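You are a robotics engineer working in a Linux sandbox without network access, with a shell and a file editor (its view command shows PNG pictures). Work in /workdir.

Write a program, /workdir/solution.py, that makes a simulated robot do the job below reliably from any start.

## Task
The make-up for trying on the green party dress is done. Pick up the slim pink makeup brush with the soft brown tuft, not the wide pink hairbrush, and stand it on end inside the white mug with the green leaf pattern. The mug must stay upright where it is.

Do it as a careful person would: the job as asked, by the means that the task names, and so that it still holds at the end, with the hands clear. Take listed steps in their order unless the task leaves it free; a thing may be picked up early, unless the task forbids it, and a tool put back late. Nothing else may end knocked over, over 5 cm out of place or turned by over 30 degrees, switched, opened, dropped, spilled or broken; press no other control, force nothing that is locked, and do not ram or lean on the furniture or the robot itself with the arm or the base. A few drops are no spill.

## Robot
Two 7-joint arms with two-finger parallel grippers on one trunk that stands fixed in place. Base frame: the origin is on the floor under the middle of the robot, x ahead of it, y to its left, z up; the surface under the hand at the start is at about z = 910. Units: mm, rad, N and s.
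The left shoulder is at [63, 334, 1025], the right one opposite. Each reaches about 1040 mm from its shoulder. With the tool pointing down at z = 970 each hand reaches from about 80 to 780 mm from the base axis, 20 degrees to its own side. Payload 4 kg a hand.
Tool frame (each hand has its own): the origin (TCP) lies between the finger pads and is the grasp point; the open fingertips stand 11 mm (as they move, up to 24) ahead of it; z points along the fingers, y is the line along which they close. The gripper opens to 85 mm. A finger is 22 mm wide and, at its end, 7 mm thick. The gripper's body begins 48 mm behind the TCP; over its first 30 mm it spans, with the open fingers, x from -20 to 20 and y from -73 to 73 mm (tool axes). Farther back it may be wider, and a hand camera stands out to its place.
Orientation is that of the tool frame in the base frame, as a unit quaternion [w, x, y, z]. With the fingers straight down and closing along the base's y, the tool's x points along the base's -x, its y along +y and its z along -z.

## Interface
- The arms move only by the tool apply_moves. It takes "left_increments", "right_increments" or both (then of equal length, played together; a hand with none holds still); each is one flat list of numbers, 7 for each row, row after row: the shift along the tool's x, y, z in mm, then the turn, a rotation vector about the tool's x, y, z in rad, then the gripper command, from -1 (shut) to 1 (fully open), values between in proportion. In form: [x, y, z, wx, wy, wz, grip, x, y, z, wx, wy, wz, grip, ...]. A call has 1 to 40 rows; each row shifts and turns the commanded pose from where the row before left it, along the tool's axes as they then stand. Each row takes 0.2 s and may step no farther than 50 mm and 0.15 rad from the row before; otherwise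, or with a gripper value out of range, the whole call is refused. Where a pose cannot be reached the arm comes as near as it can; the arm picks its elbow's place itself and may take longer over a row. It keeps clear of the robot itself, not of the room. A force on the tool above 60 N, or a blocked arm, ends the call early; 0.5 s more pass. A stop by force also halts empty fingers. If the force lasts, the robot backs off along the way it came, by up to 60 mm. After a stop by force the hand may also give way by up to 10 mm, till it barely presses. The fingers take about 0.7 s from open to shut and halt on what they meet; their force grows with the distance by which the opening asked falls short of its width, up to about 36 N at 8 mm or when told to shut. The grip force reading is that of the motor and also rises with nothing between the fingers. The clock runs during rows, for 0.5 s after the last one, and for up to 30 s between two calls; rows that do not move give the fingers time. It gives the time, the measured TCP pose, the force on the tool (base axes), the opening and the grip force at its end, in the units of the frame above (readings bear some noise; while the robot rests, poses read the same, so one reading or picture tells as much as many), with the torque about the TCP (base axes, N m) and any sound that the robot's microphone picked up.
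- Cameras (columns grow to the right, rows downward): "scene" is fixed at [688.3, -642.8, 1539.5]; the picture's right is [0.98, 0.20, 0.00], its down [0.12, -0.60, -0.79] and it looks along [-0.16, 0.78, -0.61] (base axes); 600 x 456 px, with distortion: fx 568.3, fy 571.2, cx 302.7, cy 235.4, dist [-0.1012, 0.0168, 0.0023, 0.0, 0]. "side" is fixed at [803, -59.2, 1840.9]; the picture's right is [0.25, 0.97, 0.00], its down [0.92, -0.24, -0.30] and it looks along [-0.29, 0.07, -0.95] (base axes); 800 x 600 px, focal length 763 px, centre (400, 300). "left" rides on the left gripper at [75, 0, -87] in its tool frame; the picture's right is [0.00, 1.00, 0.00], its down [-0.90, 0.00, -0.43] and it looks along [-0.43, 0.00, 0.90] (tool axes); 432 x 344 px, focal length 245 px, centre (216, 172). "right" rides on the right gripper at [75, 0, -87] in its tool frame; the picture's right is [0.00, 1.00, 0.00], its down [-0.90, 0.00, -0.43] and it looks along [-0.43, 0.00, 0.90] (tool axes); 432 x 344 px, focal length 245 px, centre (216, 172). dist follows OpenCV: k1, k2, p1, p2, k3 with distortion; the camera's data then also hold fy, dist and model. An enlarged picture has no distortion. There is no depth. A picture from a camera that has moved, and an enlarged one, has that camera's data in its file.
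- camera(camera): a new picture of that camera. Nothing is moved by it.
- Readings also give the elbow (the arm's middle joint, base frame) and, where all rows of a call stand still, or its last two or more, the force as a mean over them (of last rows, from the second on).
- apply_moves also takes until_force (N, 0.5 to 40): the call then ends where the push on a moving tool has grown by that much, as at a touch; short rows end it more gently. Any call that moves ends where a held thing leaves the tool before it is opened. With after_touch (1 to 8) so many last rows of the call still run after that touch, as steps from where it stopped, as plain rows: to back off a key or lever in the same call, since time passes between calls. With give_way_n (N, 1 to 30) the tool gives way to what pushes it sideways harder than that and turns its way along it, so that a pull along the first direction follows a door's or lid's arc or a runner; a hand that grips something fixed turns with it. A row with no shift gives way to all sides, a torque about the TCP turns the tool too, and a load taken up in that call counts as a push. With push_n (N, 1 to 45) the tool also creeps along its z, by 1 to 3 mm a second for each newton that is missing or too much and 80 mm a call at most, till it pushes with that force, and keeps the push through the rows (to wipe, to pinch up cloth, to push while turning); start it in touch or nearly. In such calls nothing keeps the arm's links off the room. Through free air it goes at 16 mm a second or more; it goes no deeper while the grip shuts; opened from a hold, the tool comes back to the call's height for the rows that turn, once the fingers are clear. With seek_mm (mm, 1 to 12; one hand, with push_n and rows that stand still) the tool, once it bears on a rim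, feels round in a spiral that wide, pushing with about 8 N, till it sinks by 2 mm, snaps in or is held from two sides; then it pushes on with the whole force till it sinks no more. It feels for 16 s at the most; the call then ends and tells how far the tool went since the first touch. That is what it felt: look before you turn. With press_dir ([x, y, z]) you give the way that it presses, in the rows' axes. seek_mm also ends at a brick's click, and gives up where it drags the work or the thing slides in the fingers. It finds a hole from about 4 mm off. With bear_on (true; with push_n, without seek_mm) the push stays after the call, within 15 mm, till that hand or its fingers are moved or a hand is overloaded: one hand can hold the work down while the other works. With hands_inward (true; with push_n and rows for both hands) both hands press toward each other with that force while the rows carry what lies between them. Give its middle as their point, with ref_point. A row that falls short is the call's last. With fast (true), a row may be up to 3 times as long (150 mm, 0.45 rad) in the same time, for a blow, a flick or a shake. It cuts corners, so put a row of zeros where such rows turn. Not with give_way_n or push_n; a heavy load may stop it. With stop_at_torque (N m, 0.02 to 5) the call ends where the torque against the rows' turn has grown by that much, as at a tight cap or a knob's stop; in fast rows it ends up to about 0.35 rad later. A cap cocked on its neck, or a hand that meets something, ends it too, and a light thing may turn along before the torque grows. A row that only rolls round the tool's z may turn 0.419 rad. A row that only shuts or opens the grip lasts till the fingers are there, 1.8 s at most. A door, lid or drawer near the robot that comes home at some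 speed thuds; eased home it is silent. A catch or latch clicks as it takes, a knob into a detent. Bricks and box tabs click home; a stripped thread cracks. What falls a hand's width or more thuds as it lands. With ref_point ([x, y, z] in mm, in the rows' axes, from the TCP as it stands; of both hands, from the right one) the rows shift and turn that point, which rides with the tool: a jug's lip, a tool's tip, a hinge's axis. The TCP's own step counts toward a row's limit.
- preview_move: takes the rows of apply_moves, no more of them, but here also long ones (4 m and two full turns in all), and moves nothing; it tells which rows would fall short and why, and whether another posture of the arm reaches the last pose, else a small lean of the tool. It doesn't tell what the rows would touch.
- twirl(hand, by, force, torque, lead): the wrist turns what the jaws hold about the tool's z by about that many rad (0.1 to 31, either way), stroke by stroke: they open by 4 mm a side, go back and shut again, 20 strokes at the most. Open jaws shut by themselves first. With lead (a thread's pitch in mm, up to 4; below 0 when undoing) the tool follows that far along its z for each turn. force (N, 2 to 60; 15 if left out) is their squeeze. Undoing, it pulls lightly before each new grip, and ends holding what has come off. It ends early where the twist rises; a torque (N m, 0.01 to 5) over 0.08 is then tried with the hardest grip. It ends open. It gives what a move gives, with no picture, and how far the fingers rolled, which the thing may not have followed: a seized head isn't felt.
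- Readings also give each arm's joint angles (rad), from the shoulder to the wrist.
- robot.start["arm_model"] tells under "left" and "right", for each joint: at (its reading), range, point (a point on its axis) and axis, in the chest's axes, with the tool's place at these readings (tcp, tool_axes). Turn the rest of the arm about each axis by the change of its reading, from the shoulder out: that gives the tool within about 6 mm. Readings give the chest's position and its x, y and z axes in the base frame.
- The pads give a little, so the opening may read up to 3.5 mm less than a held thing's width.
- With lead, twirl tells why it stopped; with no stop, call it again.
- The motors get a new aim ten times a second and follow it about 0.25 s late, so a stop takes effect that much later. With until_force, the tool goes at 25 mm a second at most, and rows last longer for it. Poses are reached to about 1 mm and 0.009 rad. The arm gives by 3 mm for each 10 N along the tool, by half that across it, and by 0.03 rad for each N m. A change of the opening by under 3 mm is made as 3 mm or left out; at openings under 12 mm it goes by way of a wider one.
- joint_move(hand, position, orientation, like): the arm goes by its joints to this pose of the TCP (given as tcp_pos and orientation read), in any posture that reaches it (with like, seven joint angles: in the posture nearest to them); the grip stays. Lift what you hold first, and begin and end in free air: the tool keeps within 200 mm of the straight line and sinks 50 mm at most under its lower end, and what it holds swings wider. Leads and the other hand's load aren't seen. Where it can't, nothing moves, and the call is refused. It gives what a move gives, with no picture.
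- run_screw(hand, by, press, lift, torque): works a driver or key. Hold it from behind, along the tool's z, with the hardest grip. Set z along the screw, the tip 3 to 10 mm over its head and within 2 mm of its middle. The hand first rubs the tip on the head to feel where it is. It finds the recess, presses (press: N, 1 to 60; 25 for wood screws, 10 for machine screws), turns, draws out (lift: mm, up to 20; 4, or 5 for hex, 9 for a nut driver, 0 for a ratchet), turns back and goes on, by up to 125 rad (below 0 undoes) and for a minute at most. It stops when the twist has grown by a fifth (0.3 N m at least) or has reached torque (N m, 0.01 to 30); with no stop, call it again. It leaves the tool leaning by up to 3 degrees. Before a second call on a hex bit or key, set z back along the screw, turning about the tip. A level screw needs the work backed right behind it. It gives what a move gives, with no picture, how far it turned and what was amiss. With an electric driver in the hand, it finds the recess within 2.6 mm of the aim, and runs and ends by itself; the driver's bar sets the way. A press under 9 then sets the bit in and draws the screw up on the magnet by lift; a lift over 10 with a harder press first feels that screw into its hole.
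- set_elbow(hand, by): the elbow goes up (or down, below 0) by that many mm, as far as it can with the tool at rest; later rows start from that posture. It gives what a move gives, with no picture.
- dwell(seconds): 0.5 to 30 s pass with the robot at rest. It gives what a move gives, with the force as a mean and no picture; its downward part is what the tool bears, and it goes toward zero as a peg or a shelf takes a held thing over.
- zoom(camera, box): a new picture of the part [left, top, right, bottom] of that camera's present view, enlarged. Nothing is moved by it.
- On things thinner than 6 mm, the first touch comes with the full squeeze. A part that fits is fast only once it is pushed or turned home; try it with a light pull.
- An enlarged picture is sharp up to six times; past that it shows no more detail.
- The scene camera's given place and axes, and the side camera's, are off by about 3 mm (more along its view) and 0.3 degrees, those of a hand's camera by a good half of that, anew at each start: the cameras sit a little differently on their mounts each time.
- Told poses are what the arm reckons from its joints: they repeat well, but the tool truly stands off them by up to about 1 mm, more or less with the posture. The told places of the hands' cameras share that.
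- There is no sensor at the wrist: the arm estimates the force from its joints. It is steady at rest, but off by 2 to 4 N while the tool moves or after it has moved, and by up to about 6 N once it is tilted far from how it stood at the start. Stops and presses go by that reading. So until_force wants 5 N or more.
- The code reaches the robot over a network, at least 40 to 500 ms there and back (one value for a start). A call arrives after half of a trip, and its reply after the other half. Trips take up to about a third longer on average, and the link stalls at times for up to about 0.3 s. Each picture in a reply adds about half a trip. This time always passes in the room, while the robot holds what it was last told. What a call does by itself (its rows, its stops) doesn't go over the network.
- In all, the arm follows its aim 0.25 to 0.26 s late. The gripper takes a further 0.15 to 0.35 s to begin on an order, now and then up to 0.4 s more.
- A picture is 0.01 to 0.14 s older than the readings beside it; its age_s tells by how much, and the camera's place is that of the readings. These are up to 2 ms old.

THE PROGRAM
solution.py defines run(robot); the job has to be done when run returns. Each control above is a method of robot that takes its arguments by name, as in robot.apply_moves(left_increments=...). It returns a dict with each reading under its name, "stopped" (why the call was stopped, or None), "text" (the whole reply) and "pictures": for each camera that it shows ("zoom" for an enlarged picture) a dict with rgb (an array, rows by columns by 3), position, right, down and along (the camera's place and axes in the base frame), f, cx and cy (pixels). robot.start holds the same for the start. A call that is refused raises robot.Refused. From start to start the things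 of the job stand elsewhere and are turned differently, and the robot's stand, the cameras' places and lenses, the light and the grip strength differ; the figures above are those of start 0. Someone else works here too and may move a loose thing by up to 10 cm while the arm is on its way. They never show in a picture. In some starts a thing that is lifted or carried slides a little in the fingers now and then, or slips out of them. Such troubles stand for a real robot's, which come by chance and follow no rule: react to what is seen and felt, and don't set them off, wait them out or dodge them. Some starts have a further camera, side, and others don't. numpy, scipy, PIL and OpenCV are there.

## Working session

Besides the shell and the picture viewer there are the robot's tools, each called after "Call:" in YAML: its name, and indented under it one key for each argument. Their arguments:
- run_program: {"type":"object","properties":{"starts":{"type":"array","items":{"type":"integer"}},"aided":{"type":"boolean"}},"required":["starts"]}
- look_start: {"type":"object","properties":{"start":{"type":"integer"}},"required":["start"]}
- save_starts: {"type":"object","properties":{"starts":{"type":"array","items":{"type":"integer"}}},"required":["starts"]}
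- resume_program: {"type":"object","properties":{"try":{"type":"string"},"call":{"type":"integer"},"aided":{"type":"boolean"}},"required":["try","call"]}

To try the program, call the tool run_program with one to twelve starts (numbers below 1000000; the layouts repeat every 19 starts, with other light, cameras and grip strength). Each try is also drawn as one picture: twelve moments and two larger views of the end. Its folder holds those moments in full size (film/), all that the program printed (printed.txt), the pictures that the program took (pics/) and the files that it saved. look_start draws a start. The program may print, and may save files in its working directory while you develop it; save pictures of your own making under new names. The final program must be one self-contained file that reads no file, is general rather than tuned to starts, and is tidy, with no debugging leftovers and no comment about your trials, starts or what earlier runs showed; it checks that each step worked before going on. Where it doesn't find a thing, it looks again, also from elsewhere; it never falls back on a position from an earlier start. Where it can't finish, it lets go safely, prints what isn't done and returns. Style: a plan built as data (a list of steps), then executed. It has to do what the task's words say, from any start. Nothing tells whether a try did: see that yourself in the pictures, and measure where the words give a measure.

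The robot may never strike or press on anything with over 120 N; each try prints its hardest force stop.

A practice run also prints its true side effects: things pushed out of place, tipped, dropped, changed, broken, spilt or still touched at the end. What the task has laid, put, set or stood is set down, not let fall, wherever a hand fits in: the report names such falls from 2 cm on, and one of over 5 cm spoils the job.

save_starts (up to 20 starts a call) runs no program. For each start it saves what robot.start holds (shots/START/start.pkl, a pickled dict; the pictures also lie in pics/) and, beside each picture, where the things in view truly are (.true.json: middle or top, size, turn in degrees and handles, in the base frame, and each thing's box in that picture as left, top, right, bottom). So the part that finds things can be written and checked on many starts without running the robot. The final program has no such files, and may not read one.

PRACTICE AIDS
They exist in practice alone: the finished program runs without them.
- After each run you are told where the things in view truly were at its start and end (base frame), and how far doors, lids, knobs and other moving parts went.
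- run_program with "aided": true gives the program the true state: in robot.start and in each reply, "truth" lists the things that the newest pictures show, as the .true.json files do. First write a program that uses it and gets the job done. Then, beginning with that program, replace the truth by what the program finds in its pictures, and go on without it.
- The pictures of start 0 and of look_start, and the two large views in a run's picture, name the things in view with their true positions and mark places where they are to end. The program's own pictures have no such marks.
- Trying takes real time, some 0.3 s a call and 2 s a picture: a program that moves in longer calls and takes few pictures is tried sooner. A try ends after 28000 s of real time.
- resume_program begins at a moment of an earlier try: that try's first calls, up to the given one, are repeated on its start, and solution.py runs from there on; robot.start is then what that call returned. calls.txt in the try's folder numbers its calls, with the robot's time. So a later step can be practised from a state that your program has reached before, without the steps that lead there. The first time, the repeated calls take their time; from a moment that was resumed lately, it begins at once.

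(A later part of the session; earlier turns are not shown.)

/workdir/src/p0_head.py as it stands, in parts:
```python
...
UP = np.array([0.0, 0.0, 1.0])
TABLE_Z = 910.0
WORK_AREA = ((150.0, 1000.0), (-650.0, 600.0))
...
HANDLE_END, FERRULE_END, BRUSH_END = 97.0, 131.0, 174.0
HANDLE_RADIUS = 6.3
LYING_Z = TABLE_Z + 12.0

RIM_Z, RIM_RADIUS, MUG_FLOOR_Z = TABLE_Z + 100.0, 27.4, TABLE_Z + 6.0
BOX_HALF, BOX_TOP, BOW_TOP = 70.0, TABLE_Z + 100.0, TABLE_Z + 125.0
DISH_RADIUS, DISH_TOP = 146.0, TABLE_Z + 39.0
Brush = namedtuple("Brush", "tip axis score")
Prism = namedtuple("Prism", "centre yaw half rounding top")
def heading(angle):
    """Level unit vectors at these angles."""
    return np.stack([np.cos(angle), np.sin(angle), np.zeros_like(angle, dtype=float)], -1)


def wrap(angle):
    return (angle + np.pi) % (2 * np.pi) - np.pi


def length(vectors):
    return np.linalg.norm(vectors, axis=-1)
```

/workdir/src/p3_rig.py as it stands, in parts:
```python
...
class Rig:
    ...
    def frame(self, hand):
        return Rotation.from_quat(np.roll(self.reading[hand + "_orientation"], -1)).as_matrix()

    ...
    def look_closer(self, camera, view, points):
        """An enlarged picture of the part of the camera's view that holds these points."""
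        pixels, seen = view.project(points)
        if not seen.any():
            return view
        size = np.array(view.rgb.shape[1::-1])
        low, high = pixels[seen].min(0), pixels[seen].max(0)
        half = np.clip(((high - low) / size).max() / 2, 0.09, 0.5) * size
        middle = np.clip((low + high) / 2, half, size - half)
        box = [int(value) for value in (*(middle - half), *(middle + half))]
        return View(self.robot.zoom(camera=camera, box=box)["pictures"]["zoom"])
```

View /workdir/v.png

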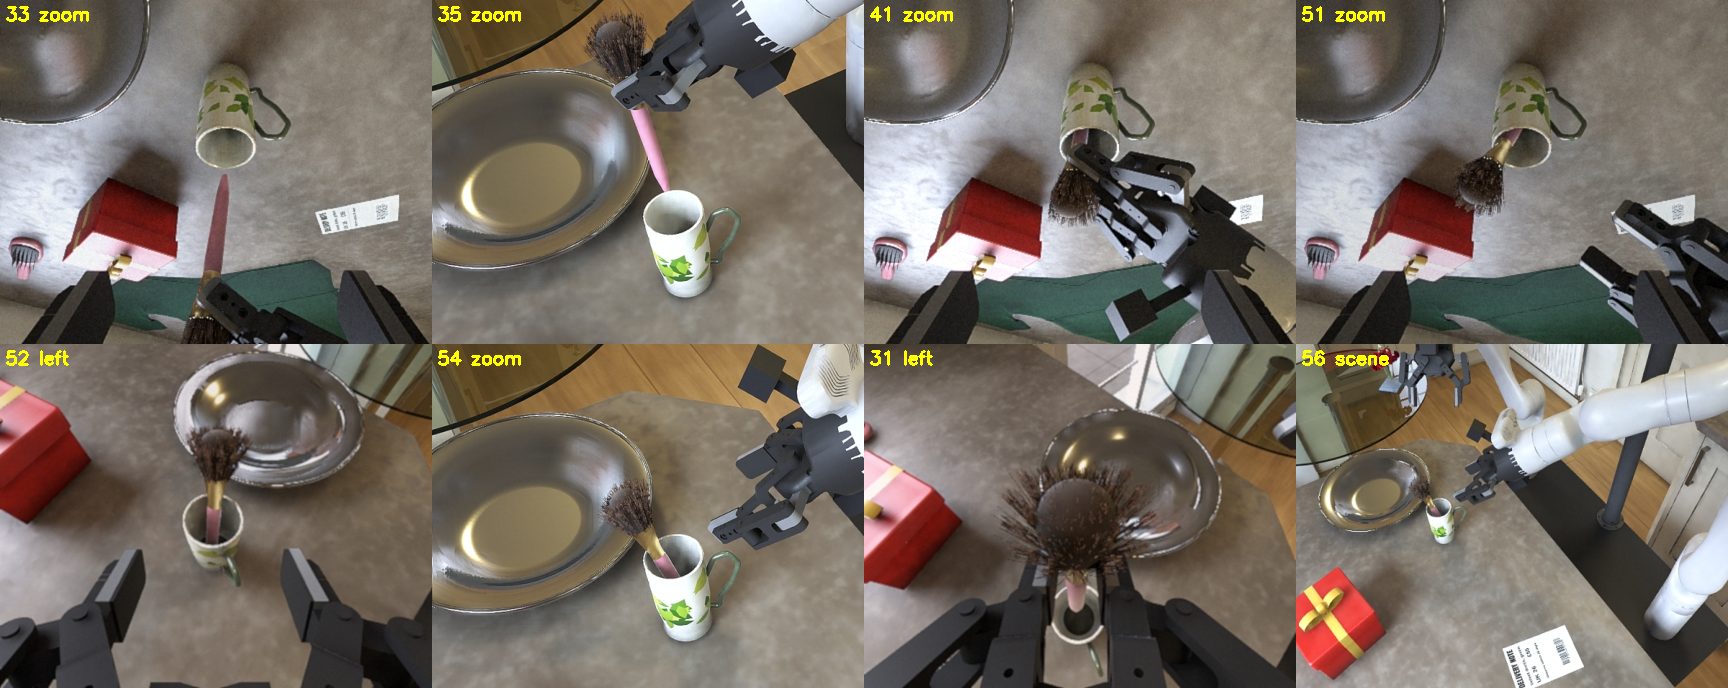

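```bash
cd /workdir/src; cat > p1_view.py <<'E'
# ---------------------------------------------------------------- seeing

class View:
    """A picture with its camera. Colours are told relative to the counter's, which undoes any cast."""

    def __init__(self, picture, counter=None):
        self.rgb = np.asarray(picture["rgb"])
        self.place = np.array(picture["position"], float)
        self.axes = np.array([picture["right"], picture["down"], picture["along"]], float)
        self.focal = np.array([picture["f"], picture.get("fy", picture["f"])])
        self.middle = np.array([picture["cx"], picture["cy"]])
        self.lens = np.array(picture.get("dist", np.zeros(5)), float)
        red, green, blue = np.moveaxis(np.log(cv2.GaussianBlur(self.rgb.astype("f4"), (0, 0), 0.6) + 8), -1, 0)
        tones = np.dstack([red - green, blue - green, (red + green + blue) / 3])
        self.counter = self.counter_tone(tones) if counter is None else counter
        self.tones = tones - self.counter

    def counter_tone(self, tones):
        rows, columns = np.mgrid[:tones.shape[0]:4, :tones.shape[1]:4]
        rays = np.dstack([(np.dstack([columns, rows]) - self.middle) / self.focal, np.ones(rows.shape)]) @ self.axes
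        hits = self.place + rays * (TABLE_Z - self.place[2]) / np.minimum(rays[..., 2:], -1e-3)
        tones = tones[::4, ::4]
        greyish = (np.abs(tones[..., :2]).max(-1) < 0.45) & (tones[..., 2] > np.log(62))
        chosen = greyish & in_work_area(hits)
        return np.median(tones[chosen] if chosen.sum() > 200 else tones.reshape(-1, 3), axis=0)

    def project(self, points):
        """Pixels of these points, and which of them lie in the picture."""
        local = (points - self.place) @ self.axes.T
        x, y = np.moveaxis(local[..., :2] / np.maximum(local[..., 2:], 1.0), -1, 0)
        k1, k2, p1, p2, k3 = self.lens
        r2 = np.minimum(x * x + y * y, 1.5)
        gain = 1 + r2 * (k1 + r2 * (k2 + r2 * k3))
        pixels = self.middle + self.focal * np.stack([x * gain + 2 * p1 * x * y + p2 * (r2 + 2 * x * x),
                                                      y * gain + 2 * p2 * x * y + p1 * (r2 + 2 * y * y)], -1)
        return pixels, (local[..., 2] > 20) & (pixels > 1).all(-1) & (pixels < np.array(self.rgb.shape[1::-1]) - 1).all(-1)

    def sample(self, points, image=None):
        """Tones (redness, blueness, brightness) at points (rows, columns, 3); NaN outside the picture."""
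        pixels, seen = self.project(points)
        pixels = np.where(seen[..., None], pixels - 0.5, 0).astype("f4")
        values = cv2.remap(self.tones if image is None else image, pixels, None, cv2.INTER_LINEAR)
        values[~seen] = np.nan
        return values


def in_work_area(points):
    (near, far), (right, left) = WORK_AREA
    return (points[..., 0] > near) & (points[..., 0] < far) & (points[..., 1] > right) & (points[..., 1] < left)


E
cd ..; cat > data.py <<'E'
import pickle,json,glob,numpy as np,os
def load(*parts):
    g={}
    exec(''.join(open(f'/workdir/src/{p}').read() for p in parts),g); return g
def start(i):
    s=pickle.load(open(f'/workdir/shots/{i}/start.pkl','rb')); th={}
    for f in glob.glob(f'/workdir/shots/{i}/pics/*.true.json')+glob.glob(f'/workdir/shots/{i%19}/pics/*.true.json'):
        for t in json.load(open(f))['things']: th.setdefault(t['name'],t)
    d=np.array(th['wide steel dish']['centre']) if 'wide steel dish' in th else None
    th.setdefault('gift box',dict(centre=list(d+[190,330,28]),yaw=-165))
    return s,th
def true_brush(th):
    b=th['makeup brush']; y=np.radians(b['yaw']); ax=np.array([np.cos(y),np.sin(y),0.063])
    return np.array([*b['centre'][:2],921.])-86.5*ax,ax
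E
cat > stats.py <<'E'
from data import *
globals().update(load('p0_head.py','p1_view.py'))
import cv2
S={k:[] for k in('pink','gold','tuft','box','table','handle','wall')}
for i in range(60):
    s,th=start(i); tip,ax=true_brush(th)
    for c in('left','right'):
        v=View(s['pictures'][c])
        def add(k,P):
            px,seen=v.project(P); P=P[seen&(px[:,1]<200)]
            if len(P): S[k]+=list(v.sample(P[None])[0])
        add('pink',tip+np.arange(20,90,10)[:,None]*ax);add('gold',tip+np.arange(103,128,5)[:,None]*ax);add('tuft',tip+np.arange(138,165,6)[:,None]*ax)
        n=np.cross(ax,UP);add('table',np.r_[tip+np.arange(20,90,10)[:,None]*ax+22*n,tip+np.arange(20,90,10)[:,None]*ax-22*n])
        m=np.array([*th['leaf mug']['top'][:2],0]);h=heading(np.radians(th['leaf mug']['yaw']))
        add('handle',np.array([m+h*r+UP*z for r,z in((62,975),(60,965),(50,988))]))
    for c in('scene','side'):
        v=View(s['pictures'][c]);P=np.array(th['gift box']['centre'])+np.array([[40,45,49],[-40,45,49],[45,-40,49],[-45,-40,49]]);t=v.sample(P[None])[0];S['box']+=list(t[np.isfinite(t[:,0])])
for k,a in S.items():
    if not a: continue
    a=np.array(a);a=np.c_[a,a[:,0]+a[:,1]];print(k,len(a));print(np.percentile(a,[2,10,50,90,98],axis=0).T.round(2))
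E
python3 stats.py
```

```text
pink 427
[[-0.02  0.08  0.22  0.3   0.32]
 [ 0.1   0.12  0.16  0.2   0.22]
 [ 0.2   0.33  0.46  0.6   0.68]
 [ 0.11  0.2   0.39  0.47  0.5 ]]
gold 327
[[-0.08 -0.05  0.08  0.15  0.18]
 [-0.55 -0.49 -0.29 -0.01  0.02]
 [-0.52 -0.39  0.07  0.61  0.74]
 [-0.4  -0.34 -0.21 -0.06 -0.02]]
tuft 329
[[ 0.09  0.11  0.15  0.19  0.22]
 [-0.23 -0.14 -0.07 -0.02  0.01]
 [-1.3  -1.09 -0.78 -0.5  -0.34]
 [-0.1   0.02  0.07  0.11  0.15]]
box 265
[[-0.04  0.1   0.89  1.08  1.16]
 [-0.32 -0.04  0.03  0.14  0.18]
 [-1.06 -0.37 -0.17  0.13  0.35]
 [-0.07  0.04  0.93  1.09  1.16]]
table 873
[[-0.03 -0.02  0.02  0.04  0.06]
 [-0.07 -0.05 -0.01  0.04  0.06]
 [-0.38 -0.28 -0.09  0.23  0.35]
 [-0.04 -0.02  0.    0.03  0.04]]
handle 148
[[-0.14 -0.12 -0.02  0.03  0.06]
 [-0.18 -0.13 -0.05  0.01  0.07]
 [-0.69 -0.54 -0.22  0.15  0.38]
 [-0.3  -0.23 -0.06  0.01  0.04]]
```

```bash
cd /workdir/src; python3 - <<'E'
s=open('p1_view.py').read()
s=s.replace('''        rows, columns = np.mgrid[:tones.shape[0]:4, :tones.shape[1]:4]
        rays = np.dstack([(np.dstack([columns, rows]) - self.middle) / self.focal, np.ones(rows.shape)]) @ self.axes
        hits = self.place + rays * (TABLE_Z - self.place[2]) / np.minimum(rays[..., 2:], -1e-3)
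        tones = tones[::4, ::4]
        greyish = (np.abs(tones[..., :2]).max(-1) < 0.45) & (tones[..., 2] > np.log(62))
        chosen = greyish & in_work_area(hits)
        return np.median(tones[chosen] if chosen.sum() > 200 else tones.reshape(-1, 3), axis=0)
''','''        rows, columns = np.mgrid[:tones.shape[0]:4, :tones.shape[1]:4].reshape(2, -1)
        tones = tones[rows, columns]
        greyish = (np.abs(tones[:, :2]).max(-1) < 0.45) & (tones[:, 2] > np.log(62))
        chosen = greyish & in_work_area(self.onto(np.c_[columns, rows], TABLE_Z * UP, UP))
        return np.median(tones[chosen] if chosen.sum() > 200 else tones, axis=0)

    def onto(self, cells, origin, normal):
        """Where the rays through picture cells (column, row) meet a plane."""
        flat = (cells + 0.5 - self.middle) / self.focal
        flat = cv2.undistortPoints(flat[:, None], np.eye(3), self.lens)[:, 0]
        rays = np.c_[flat, np.ones(len(flat))] @ self.axes
        depth = (origin - self.place) @ normal / (rays @ normal + 1e-9)
        return self.place + rays * np.where(depth > 0, depth, 1e6)[:, None]
''')
s=s.replace('''        pixels, seen = self.project(points)
        pixels = np.where(seen[..., None], pixels - 0.5, 0).astype("f4")
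        values = cv2.remap(self.tones if image is None else image, pixels, None, cv2.INTER_LINEAR)
        values[~seen] = np.nan
        return values
''','''        pixels, seen = self.project(points)
        pixels = np.where(seen[..., None], pixels - 0.5, 0).astype("f4").reshape(-1, points.shape[-2], 2)
        image = self.tones if image is None else image.astype("f4")
        values = cv2.remap(image, pixels, None, cv2.INTER_LINEAR).reshape(seen.shape + image.shape[2:])
        values[~seen] = np.nan
        return values
''').replace('at points (rows, columns, 3); NaN outside the picture.','or another image at points; NaN out of view.')
open('p1_view.py','w').write(s)
s=open('p3_rig.py').read()
s=s.replace('["pictures"]["zoom"])','["pictures"]["zoom"], view.counter)')
open('p3_rig.py','w').write(s)
s=open('p0_head.py').read()
s=s.replace('LYING_Z = TABLE_Z + 12.0','LYING_TIP_Z, LYING_SLOPE = TABLE_Z + 5.0, 0.068')
s=s.replace('''def length(vectors):
    return np.linalg.norm(vectors, axis=-1)
''','''def length(vectors):
    return np.linalg.norm(vectors, axis=-1)


def unit(vectors):
    return vectors / np.maximum(length(vectors), 1e-9)[..., None]
''')
open('p0_head.py','w').write(s)
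E
cat > p1b_find.py <<'E'
def level_grid(area, step, z):
    """Points of a level plane over ((x0, x1), (y0, y1)), rows along x."""
    x, y = np.meshgrid(*(np.arange(low, high + step / 2, step) for low, high in area), indexing="ij")
    return np.dstack([x, y, np.full(x.shape, z)])


def blobs(mask, least):
    """The cells (column, row) of each connected part of a mask with at least so many."""
    count, labels, stats, _ = cv2.connectedComponentsWithStats(mask.astype("u1"))
    return [np.argwhere(labels == k)[:, ::-1] for k in range(1, count) if stats[k, cv2.CC_STAT_AREA] >= least]


def pinkness(tones):
    red, blue, bright = np.moveaxis(np.nan_to_num(tones), -1, 0)
    fits = (red > -0.02) & (red < 0.42 + blue) & (bright > -0.8)
    return np.where(fits, np.minimum(red + blue, 3.5 * blue), 0)


def is_gold(tones):
    return (tones[..., 1] < -0.12) & (tones[..., 0] > -0.1) & (tones[..., 0] < 0.4)


def is_brown(tones):
    return (tones[..., 2] < -0.3) & (tones[..., 0] > 0.03) & (tones[..., 0] < 0.45)


def is_leaf(tones):
    return (tones[..., 0] < -0.12) & (tones[..., 1] < -0.25) & (tones[..., 2] > -1.1)


def pink_bars(view, origin, normal):
    """The two ends of each slim pink bar, taken to lie in this plane."""
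    pink = pinkness(view.tones)
    for cells in blobs(cv2.morphologyEx((pink > 0.15).astype("u1"), cv2.MORPH_CLOSE, np.ones((3, 3))), 12):
        strength = pink[cells[:, 1], cells[:, 0]]
        points = view.onto(cells[strength > 0.5 * np.percentile(strength, 80)], origin, normal)
        if len(points) < 8:
            continue
        middle = points.mean(0)
        along, across, _ = np.linalg.svd(points - middle, full_matrices=False)[2]
        stations, sight = (points - middle) @ along, unit(middle - view.place)
        foreshortening = abs(np.cross(unit(np.cross(along, sight)), along) @ normal)
        if 35 < np.ptp(stations) < 125 and np.std((points - middle) @ across) * foreshortening < 5.5:
            line = middle + np.arange(stations.min() - 4, stations.max() + 4, 0.5)[:, None] * along
            profile = pinkness(view.sample(line))
            inside = line[profile > 0.45 * np.percentile(profile, 70)]
            if len(inside) > 50:
                yield inside[0], inside[-1]


def facing(view, point, axis):
    """The way from a point on the brush's axis to the side that the camera sees."""
    sight = view.place - point
    return unit(sight - (sight * axis).sum(-1, keepdims=True) * axis)


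def head_match(view, tip, axis):
    """How well a gold ferrule and a brown tuft show where this brush would have them, 0 to 1."""
    tip, axis = tip[..., None, :], axis[..., None, :]
    out = facing(view, tip + FERRULE_END * axis, axis)
    shares = []
    for test, stations, radius in ((is_gold, (102, 106, 110, 114, 118), 7), (is_brown, (142, 149, 156, 163), 10)):
        along, aside = np.array(list(product(stations, (-0.5, 0, 0.5)))).T[..., None]
        points = tip + along * axis + radius * (out + aside * np.cross(out, axis))
        shares.append(test(view.sample(points)).mean(-1))
    return np.sqrt(shares[0] * shares[1])


def lying_brush(view):
    """The makeup brush on the counter: a slim pink handle, then gold, then a brown tuft."""
    def at_height(point, z):
        return view.place + (point - view.place) * (z - view.place[2]) / (point[2] - view.place[2])

    found, neck_z = [], LYING_TIP_Z + LYING_SLOPE * HANDLE_END
    for ends in pink_bars(view, (LYING_TIP_Z + neck_z) / 2 * UP, UP):
        for tip, neck in (ends, ends[::-1]):
            out = HANDLE_RADIUS * facing(view, neck, unit(neck - tip))
            tip, neck = at_height(tip, LYING_TIP_Z), at_height(neck, neck_z + out[2]) - out
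            shown, axis = length(neck - tip), unit(unit((neck - tip) * [1, 1, 0]) + LYING_SLOPE * UP)
            tip = neck - HANDLE_END * axis
            score = head_match(view, tip, axis) * np.exp(-((shown - HANDLE_END) / 60) ** 2)
            if score > 0.3 and shown < 1.2 * HANDLE_END and in_work_area(neck):
                found.append(Brush(tip, axis, score))
    return max(found, key=lambda brush: brush.score, default=None)


def held_brush(view, place, frame, expected):
    """The brush in a hand, in that hand's axes: its handle lies midway between the fingers."""
    if abs(unit(view.place - place) @ frame[:, 1]) < 0.3:
        return None
    for ends in pink_bars(view, place, frame[:, 1]):
        neck, tip = sorted(((end - place) @ frame for end in ends), key=length)
        axis = unit(neck - tip)
        through_pads = length(np.cross(tip - [0, 0, 12], axis)) < 22
        if through_pads and axis @ expected.axis > 0.6 and length(neck - tip) > 50 and 90 < length(tip) < 175:
            return Brush(tip, axis, length(neck - tip) / HANDLE_END)
    return None


def standing_brush(view, mug):
    """How well the picture shows the brush's head standing out of the mug, 0 to 1."""
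    poses = [(np.array([*mug, MUG_FLOOR_Z]) + foot * way, way, lean)
             for way in heading(np.arange(0, 6.28, 0.2)) for foot, lean in
             ((-20, 0.38), (-10, 0.3), (0, 0.2), (9, 0.1), (0, 0.05))]
    tips, ways, leans = (np.array(column) for column in zip(*poses))
    axes = np.sin(leans)[:, None] * ways + np.cos(leans)[:, None] * UP
    return float(head_match(view, tips, axes).max())


def ring_response(image, radius, measure):
    """For each cell, the mean round a circle of measure(inside, on, outside), radii in cells."""
    border = int(max(radius)) + 1
    padded, total = np.pad(image, border, constant_values=np.nan), 0
    ways = heading(np.linspace(0, 2 * np.pi, 60, endpoint=False))[:, :2]
    for way in ways:
        corners = np.rint(border + np.outer(radius, way)).astype(int)
        total += np.nan_to_num(measure(*(padded[i:i + len(image), j:j + image.shape[1]] for i, j in corners)))
    return total / len(ways)


def mug_rim(view, near, reach):
    """The middle of the mug's rim, a thin bright ring, near a place, and how clear it is."""
    def ridge(inside, on, outside):
        return np.clip(np.minimum(on - inside, on - outside), -0.1, 0.1) / 0.2 + \
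            (np.clip(on - inside, -0.2, 0.2) + np.clip(on - outside, -0.2, 0.2)) / 0.8

    grid = level_grid([(at - reach - 33, at + reach + 33) for at in near], 1.0, RIM_Z)
    response = ring_response(view.sample(grid)[..., 2], RIM_RADIUS + np.array([-4, 0, 4]), ridge)
    best = np.unravel_index(response.argmax(), response.shape)
    return grid[best][:2], float(response[best])


def leaf_share(view, mug):
    """The part of the mug's near wall that shows green leaves."""
    toward = np.arctan2(*(view.place[:2] - mug)[::-1])
    wall = [[*mug, z] + 26 * heading(toward + a) for z in np.arange(928, 1000, 5.0) for a in np.linspace(-1, 1, 11)]
    return float(is_leaf(view.sample(np.array(wall))).mean())


def leaf_mug(view):
    """The middle of the mug with green leaves under a bright rim, and how clear it is."""
    found = []
    for cells in sorted(blobs(cv2.dilate(is_leaf(view.tones).astype("u1"), np.ones((7, 7))), 110), key=len)[-4:]:
        spot = np.median(view.onto(cells, (TABLE_Z + 55) * UP, UP), axis=0)
        if in_work_area(spot):
            mug, clear = mug_rim(view, spot[:2] + 25 * unit(spot - view.place)[:2], 55)
            if clear > 0.25 and leaf_share(view, mug) > 0.04:
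                found.append((mug, clear))
    return max(found, key=lambda mug: mug[1], default=None)


def mug_handle(views, mug):
    """The heading of the mug's dark green handle, or None where the pictures leave it open."""
    angles = np.arange(0, 2 * np.pi, np.pi / 36)
    bow = np.array([(40, 84), (49, 84), (57, 79), (62, 70), (61, 58), (55, 46), (47, 35), (38, 27)])
    points = np.array([*mug, TABLE_Z]) + heading(angles)[:, None] * bow[:, :1] + UP * bow[:, 1:]
    votes = 0
    for view in views:
        size = int(view.focal[0] * 16 / length(view.place - [*mug, RIM_Z])) | 1
        thin = cv2.morphologyEx(view.tones[..., 0] + 0.2 * view.tones[..., 2], cv2.MORPH_BLACKHAT, np.ones((size, size)))
        sight = points - view.place
        passing = np.min([length(view.place[:2] + sight[..., :2] * (z - view.place[2]) / sight[..., 2:] - mug)
                          for z in np.linspace(TABLE_Z, RIM_Z, 11)], axis=0)
        shown = np.clip((view.sample(points, thin) - 0.05) / 0.1, 0, 1)
        votes += np.where(passing > 33, np.nan_to_num(shown), 0).mean(-1)
    best = votes.argmax()
    rival = votes[np.abs(wrap(angles - angles[best])) > 0.7].max()
    return angles[best] if votes[best] > 1.6 * rival + 0.15 else None


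def gift_box(views):
    """The red gift box and its bow as prisms: it stands where red shows at its foot and its top."""
    step, footprint = 4.0, 0
    for view in views:
        red = (view.tones[..., 0] > 0.4) & (view.tones[..., 1] > -0.2) & (view.tones[..., 1] < 0.6 * view.tones[..., 0] - 0.1)
        shape = np.zeros(red.shape, "u1")
        for cells in blobs(cv2.morphologyEx(red.astype("u1"), cv2.MORPH_CLOSE, np.ones((15, 15))), 400):
            cv2.fillConvexPoly(shape, cv2.convexHull(cells.astype("i4")), 1)
        layers = [view.sample(level_grid(WORK_AREA, step, z), shape) for z in (TABLE_Z + 8, BOX_TOP - 5)]
        footprint = footprint + (np.minimum(*layers) > 0.5)
    footprint, fits, grid = np.sqrt(footprint).astype("f4"), [], level_grid(WORK_AREA, step, 0)
    kernel_cells = level_grid([(-104, 104)] * 2, step, 0)
    for yaw in np.arange(0, np.pi / 2, np.pi / 60):
        off = np.maximum(np.abs(kernel_cells @ heading(yaw)), np.abs(kernel_cells @ heading(yaw + np.pi / 2)))
        kernel = np.clip((BOX_HALF - off) / 12, 0, 1)
        response = cv2.filter2D(footprint, -1, kernel / kernel.sum(), borderType=cv2.BORDER_CONSTANT)
        fits.append((response.max(), yaw, grid[np.unravel_index(response.argmax(), response.shape)][:2]))
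    cover, yaw, centre = max(fits, key=lambda fit: fit[0])
    if cover < 0.15:
        return []
    doubt = 3.0 if cover > 1.0 else 20.0
    return [Prism(centre, yaw, (BOX_HALF, BOX_HALF), doubt, BOX_TOP), Prism(centre, 0, (0, 0), 45 + doubt, BOW_TOP)]


def steel_dish(views):
    """The wide steel dish as a prism, found by the sharp edge of its rim."""
    def edge(inside, on, outside):
        return np.clip((on - np.minimum(inside, outside)) / 0.25, 0, 1)

    step, response = 4.0, 0
    grid = level_grid([(low - 150, high + 150) for low, high in WORK_AREA], step, DISH_TOP)
    for view in views:
        contrast = cv2.morphologyEx(view.tones[..., 2], cv2.MORPH_GRADIENT, np.ones((3, 3)))
        response += ring_response(view.sample(grid, contrast), (DISH_RADIUS + np.array([-20, 0, 14])) / step, edge)
    best = np.unravel_index(response.argmax(), response.shape)
    return [Prism(grid[best][:2], 0, (0, 0), DISH_RADIUS + 4, DISH_TOP)] if response[best] > 0.6 else []


E
cd ..; cat > t_find.py <<'E'
from data import *
import time,sys,warnings
globals().update(load('p0_head.py','p1_view.py','p1b_find.py'))
B=[];M=[]
for i in range(60):
    s,th=start(i); tip,ax=true_brush(th); mug=np.array(th['leaf mug']['top'][:2]); out=f'{i:2d} '
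    V={c:View(p) for c,p in s['pictures'].items()}; t=time.time()
    for c,v in V.items():
        b=lying_brush(v)
        if b:
            e=(b.tip+116*b.axis)-(tip+116*ax); a=np.degrees(np.arcsin(np.cross(ax,b.axis)[2])); B.append((c,e@ax,e@np.cross(UP,ax),a,b.score))
            out+=f'{b.score:.1f}/{length(e):<3.0f} '
        else: out+='-       '
    out+='| '; ms=[]
    for c,v in V.items():
        m=leaf_mug(v)
        if m: out+=f'{m[1]:.2f}/{length(m[0]-mug):<3.0f} '; ms.append(m)
        else: out+='-        '
    m=max(ms,key=lambda m:m[1])[0] if ms else mug
    h=mug_handle(V.values(),m); out+='| h '+('None' if h is None else f"{np.degrees(wrap(h-np.radians(th['leaf mug']['yaw']))):4.0f}")
    g=gift_box(V.values()); out+=' | box '+(f"{length(g[0].centre-th['gift box']['centre'][:2]):3.0f} {np.degrees(g[0].yaw):3.0f} {g[0].rounding:2.0f}" if g else 'none')
    d=steel_dish(V.values()); out+=' | dish '+(f"{length(d[0].centre-th['wide steel dish']['centre'][:2]):3.0f}" if d else 'none')
    print(out,f'{time.time()-t:.1f}s' if i==0 else '')
for c in('left','right','side','scene'):
    a=np.array([b[1:] for b in B if b[0]==c]);print(c,np.median(a,0).round(1),a.std(0).round(1))
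E
python3 t_find.py
```

```text
 0 -       -       0.3/6   0.7/10  | 0.85/4   0.50/1   -        0.75/6   | h None | box  10  15  3 | dish   6 0.3s
 1 0.7/3   1.0/1   -       1.0/3   | 0.87/1   0.98/3   -        0.98/2   | h   -2 | box  41  72 20 | dish   4 
 2 1.0/3   -       0.6/3   0.9/4   | 0.94/1   -        0.87/5   0.92/4   | h None | box  18  12 20 | dish   2 
 3 1.0/6   -       -       1.0/5   | 0.75/4   0.55/2   0.28/3   -        | h   -3 | box   7  15  3 | dish   4 
 4 0.6/7   -       0.7/1   0.8/2   | 0.90/8   -        -        0.81/2   | h   -3 | box   6  15  3 | dish   6 
 5 0.7/3   0.9/3   -       0.9/6   | 0.86/3   0.94/2   -        0.90/6   | h None | box  10  12  3 | dish   6 
 6 1.0/7   0.5/9   0.7/1   1.0/2   | 0.77/7   0.99/3   0.92/4   0.90/2   | h   -7 | box  16  12 20 | dish   2 
 7 0.6/6   -       1.0/1   0.8/5   | 0.65/7   -        -        0.83/4   | h    0 | box   9  15  3 | dish   0 
 8 1.0/5   0.4/4   -       0.9/10  | 0.63/5   -        -        -        | h   -6 | box  12  12  3 | dish   3 
 9 1.0/4   -       0.7/5   0.8/3   | 0.77/6   0.99/4   -        0.98/5   | h   -3 | box  14  15 20 | dish   3 
10 1.0/3   0.5/6   1.0/4   0.6/1   | 0.90/3   1.00/5   0.58/5   -        | h   -7 | box  45  57 20 | dish   0 
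11 -       -       -       0.9/7   | 0.93/3   -        -        0.84/7   | h None | box   8  15  3 | dish   3 
12 0.9/3   0.9/1   0.9/3   1.0/1   | 0.89/0   0.93/3   -        0.97/1   | h   -7 | box   6  12  3 | dish   3 
13 0.9/5   -       0.7/4   -       | -        -        -        0.56/4   | h    4 | box  36  60 20 | dish   7 
14 1.0/8   -       0.9/3   1.0/2   | 0.85/7   0.61/1   -        -        | h    6 | box  12  15  3 | dish   2 
15 0.9/15  -       -       0.8/4   | 0.85/9   0.92/9   -        0.99/3   | h   -5 | box  13  15  3 | dish   4 
16 1.0/10  0.7/3   0.7/2   0.7/3   | 0.93/11  -        0.99/2   0.99/3   | h    4 | box  14   9  3 | dish   3 
17 0.6/4   -       1.0/2   0.7/7   | -        0.74/4   -        -        | h    7 | box   6  15  3 | dish   4 
18 0.6/3   0.8/6   -       0.4/6   | 0.61/6   1.00/3   0.79/4   0.87/3   | h   -1 | box  17   9  3 | dish   4 
19 1.0/2   -       -       0.9/3   | 0.67/2   0.96/1   -        0.76/3   | h   -5 | box   3  12  3 | dish   3 
20 1.0/2   -       1.0/2   1.0/7   | 0.88/1   0.98/1   0.41/3   -        | h  -12 | box  33  57 20 | dish   0 
21 1.0/5   0.7/6   -       0.9/3   | 0.60/6   0.65/2   -        -        | h    3 | box  40  60 20 | dish   4 
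22 1.0/11  -       1.0/1   0.6/2   | 0.91/11  -        0.60/3   -        | h    2 | box  13   9  3 | dish   2 
23 0.6/8   -       0.8/5   1.0/6   | 0.78/12  1.00/1   -        -        | h   -3 | box none | dish   6 
24 1.0/3   0.7/5   0.7/2   1.0/5   | 0.72/2   0.95/4   0.54/3   -        | h   -4 | box  10  18  3 | dish   2 
25 1.0/2   0.7/6   0.6/6   0.8/5   | 0.82/3   0.76/3   -        -        | h    8 | box  54  51 20 | dish   2 
26 0.8/7   -       1.0/1   1.0/2   | 0.87/4   1.00/4   -        0.76/0   | h    0 | box   6  15  3 | dish   4 
27 0.9/6   -       -       0.9/3   | 0.67/10  1.00/1   0.85/6   0.99/3   | h   -1 | box   6  15 20 | dish   6 
28 1.0/7   -       0.4/2   1.0/5   | 0.90/2   0.99/2   -        0.91/4   | h    2 | box  34  42 20 | dish   6 
29 1.0/1   0.7/4   1.0/3   1.0/5   | 0.56/3   0.99/1   0.60/4   -        | h   -7 | box  13  15  3 | dish   0 
30 0.5/6   -       -       0.8/2   | 0.92/3   -        -        0.96/2   | h    3 | box   3  15  3 | dish   3 
31 0.9/8   0.6/5   1.0/1   1.0/2   | 1.00/6   0.69/3   0.86/1   0.97/0   | h    8 | box   3  15  3 | dish   3 
32 1.0/6   0.3/4   0.6/2   0.6/6   | 0.88/4   1.00/1   -        -        | h None | box   6  15  3 | dish   4 
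33 1.0/5   -       0.6/1   0.8/7   | 0.61/8   -        0.33/2   -        | h None | box  20  21 20 | dish   4 
34 0.9/6   0.4/5   -       0.9/5   | 0.99/3   0.92/1   -        0.97/6   | h  -10 | box   4  12  3 | dish   2 
35 1.0/4   0.7/4   1.0/2   1.0/3   | 0.60/3   -        -        -        | h   -6 | box  12  12  3 | dish   3 
36 0.8/7   -       1.0/1   0.9/6   | 0.75/2   -        -        0.98/5   | h   12 | box   8  12  3 | dish   2 
37 0.8/3   -       1.0/3   0.6/5   | 0.77/4   -        -        0.89/3   | h    4 | box   9   9  3 | dish   4 
38 1.0/6   -       -       1.0/1   | 0.84/7   0.96/6   -        0.99/1   | h None | box   6  15  3 | dish   3 
39 0.7/4   -       1.0/0   0.7/4   | 0.82/3   0.98/3   0.42/2   0.89/2   | h    3 | box  48  48 20 | dish   4 
40 0.8/6   -       0.6/2   0.8/4   | 0.63/7   -        0.67/3   0.93/3   | h None | box  45  66 20 | dish   6 
41 1.0/8   -       -       0.8/5   | 0.94/5   0.97/3   0.29/1   -        | h   -8 | box   7  18  3 | dish   4 
42 0.8/3   0.9/5   1.0/2   -       | 0.97/6   1.00/2   -        0.72/1   | h    7 | box  20  21 20 | dish   4 
43 1.0/4   0.5/8   -       0.7/4   | 0.86/2   0.80/2   -        0.88/3   | h    1 | box  36  72 20 | dish   4 
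44 1.0/7   0.7/2   0.7/5   0.9/7   | 0.78/7   0.98/0   0.95/1   -        | h    3 | box  15  15 20 | dish 506 
45 0.7/6   1.0/4   1.0/2   0.8/3   | 0.95/6   0.96/1   -        0.79/3   | h None | box  12  15  3 | dish   4 
46 1.0/10  -       -       0.9/3   | 0.80/9   0.94/3   -        0.97/3   | h   -1 | box   6  12  3 | dish   3 
47 1.0/11  -       1.0/3   0.8/9   | 0.85/12  -        0.94/2   -        | h    2 | box   6  12  3 | dish   3 
48 0.9/2   -       1.0/2   0.8/2   | 0.48/7   0.95/4   -        -        | h None | box  24  69 20 | dish   0 
49 -       -       -       0.8/1   | 0.57/3   0.61/2   -        0.92/1   | h    8 | box   6  15  3 | dish   3 
50 1.0/8   0.9/7   1.0/0   0.9/2   | 0.93/5   0.89/2   -        -        | h    8 | box  22   6 20 | dish   3 
51 1.0/2   -       0.7/3   0.6/10  | 0.63/1   -        -        -        | h   -6 | box  50  51 20 | dish   2 
52 1.0/14  -       0.9/3   1.0/6   | 0.61/10  0.42/4   -        0.95/4   | h    1 | box  13  21  3 | dish   4 
53 0.9/14  -       -       1.0/5   | 0.92/7   0.95/3   -        0.96/6   | h  -10 | box  12  15  3 | dish   4 
54 1.0/2   0.6/4   -       1.0/2   | 0.78/2   0.91/2   0.98/2   1.00/2   | h    9 | box  19  12  3 | dish   3 
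55 0.8/7   -       1.0/2   0.8/4   | 0.85/4   -        -        1.00/4   | h    7 | box   2  12  3 | dish   4 
56 0.9/5   -       0.8/2   0.6/6   | 0.66/8   -        0.94/4   -        | h    9 | box  16  12  3 | dish   4 
57 -       -       0.4/5   1.0/3   | 0.71/6   0.71/3   -        -        | h    5 | box   3  15  3 | dish   3 
58 1.0/12  -       -       0.8/1   | 0.73/12  1.00/3   -        0.97/1   | h   -2 | box  44  45 20 | dish   4 
59 1.0/6   0.6/2   0.7/3   1.0/3   | 0.74/5   0.99/0   0.84/4   -        | h   -2 | box  26  21 20 | dish   2 
left [-0.9  0.  -0.4  0.9] [2.  2.  0.7 0.2]
right [-1.7  0.2 -0.2  0.7] [2.3 4.1 2.8 0.2]
side [-1.1 -0.3 -0.3  0.9] [2.7 3.8 0.8 0.1]
scene [-1.6  1.  -0.1  1. ] [5.4 3.9 0.9 0.1]
```

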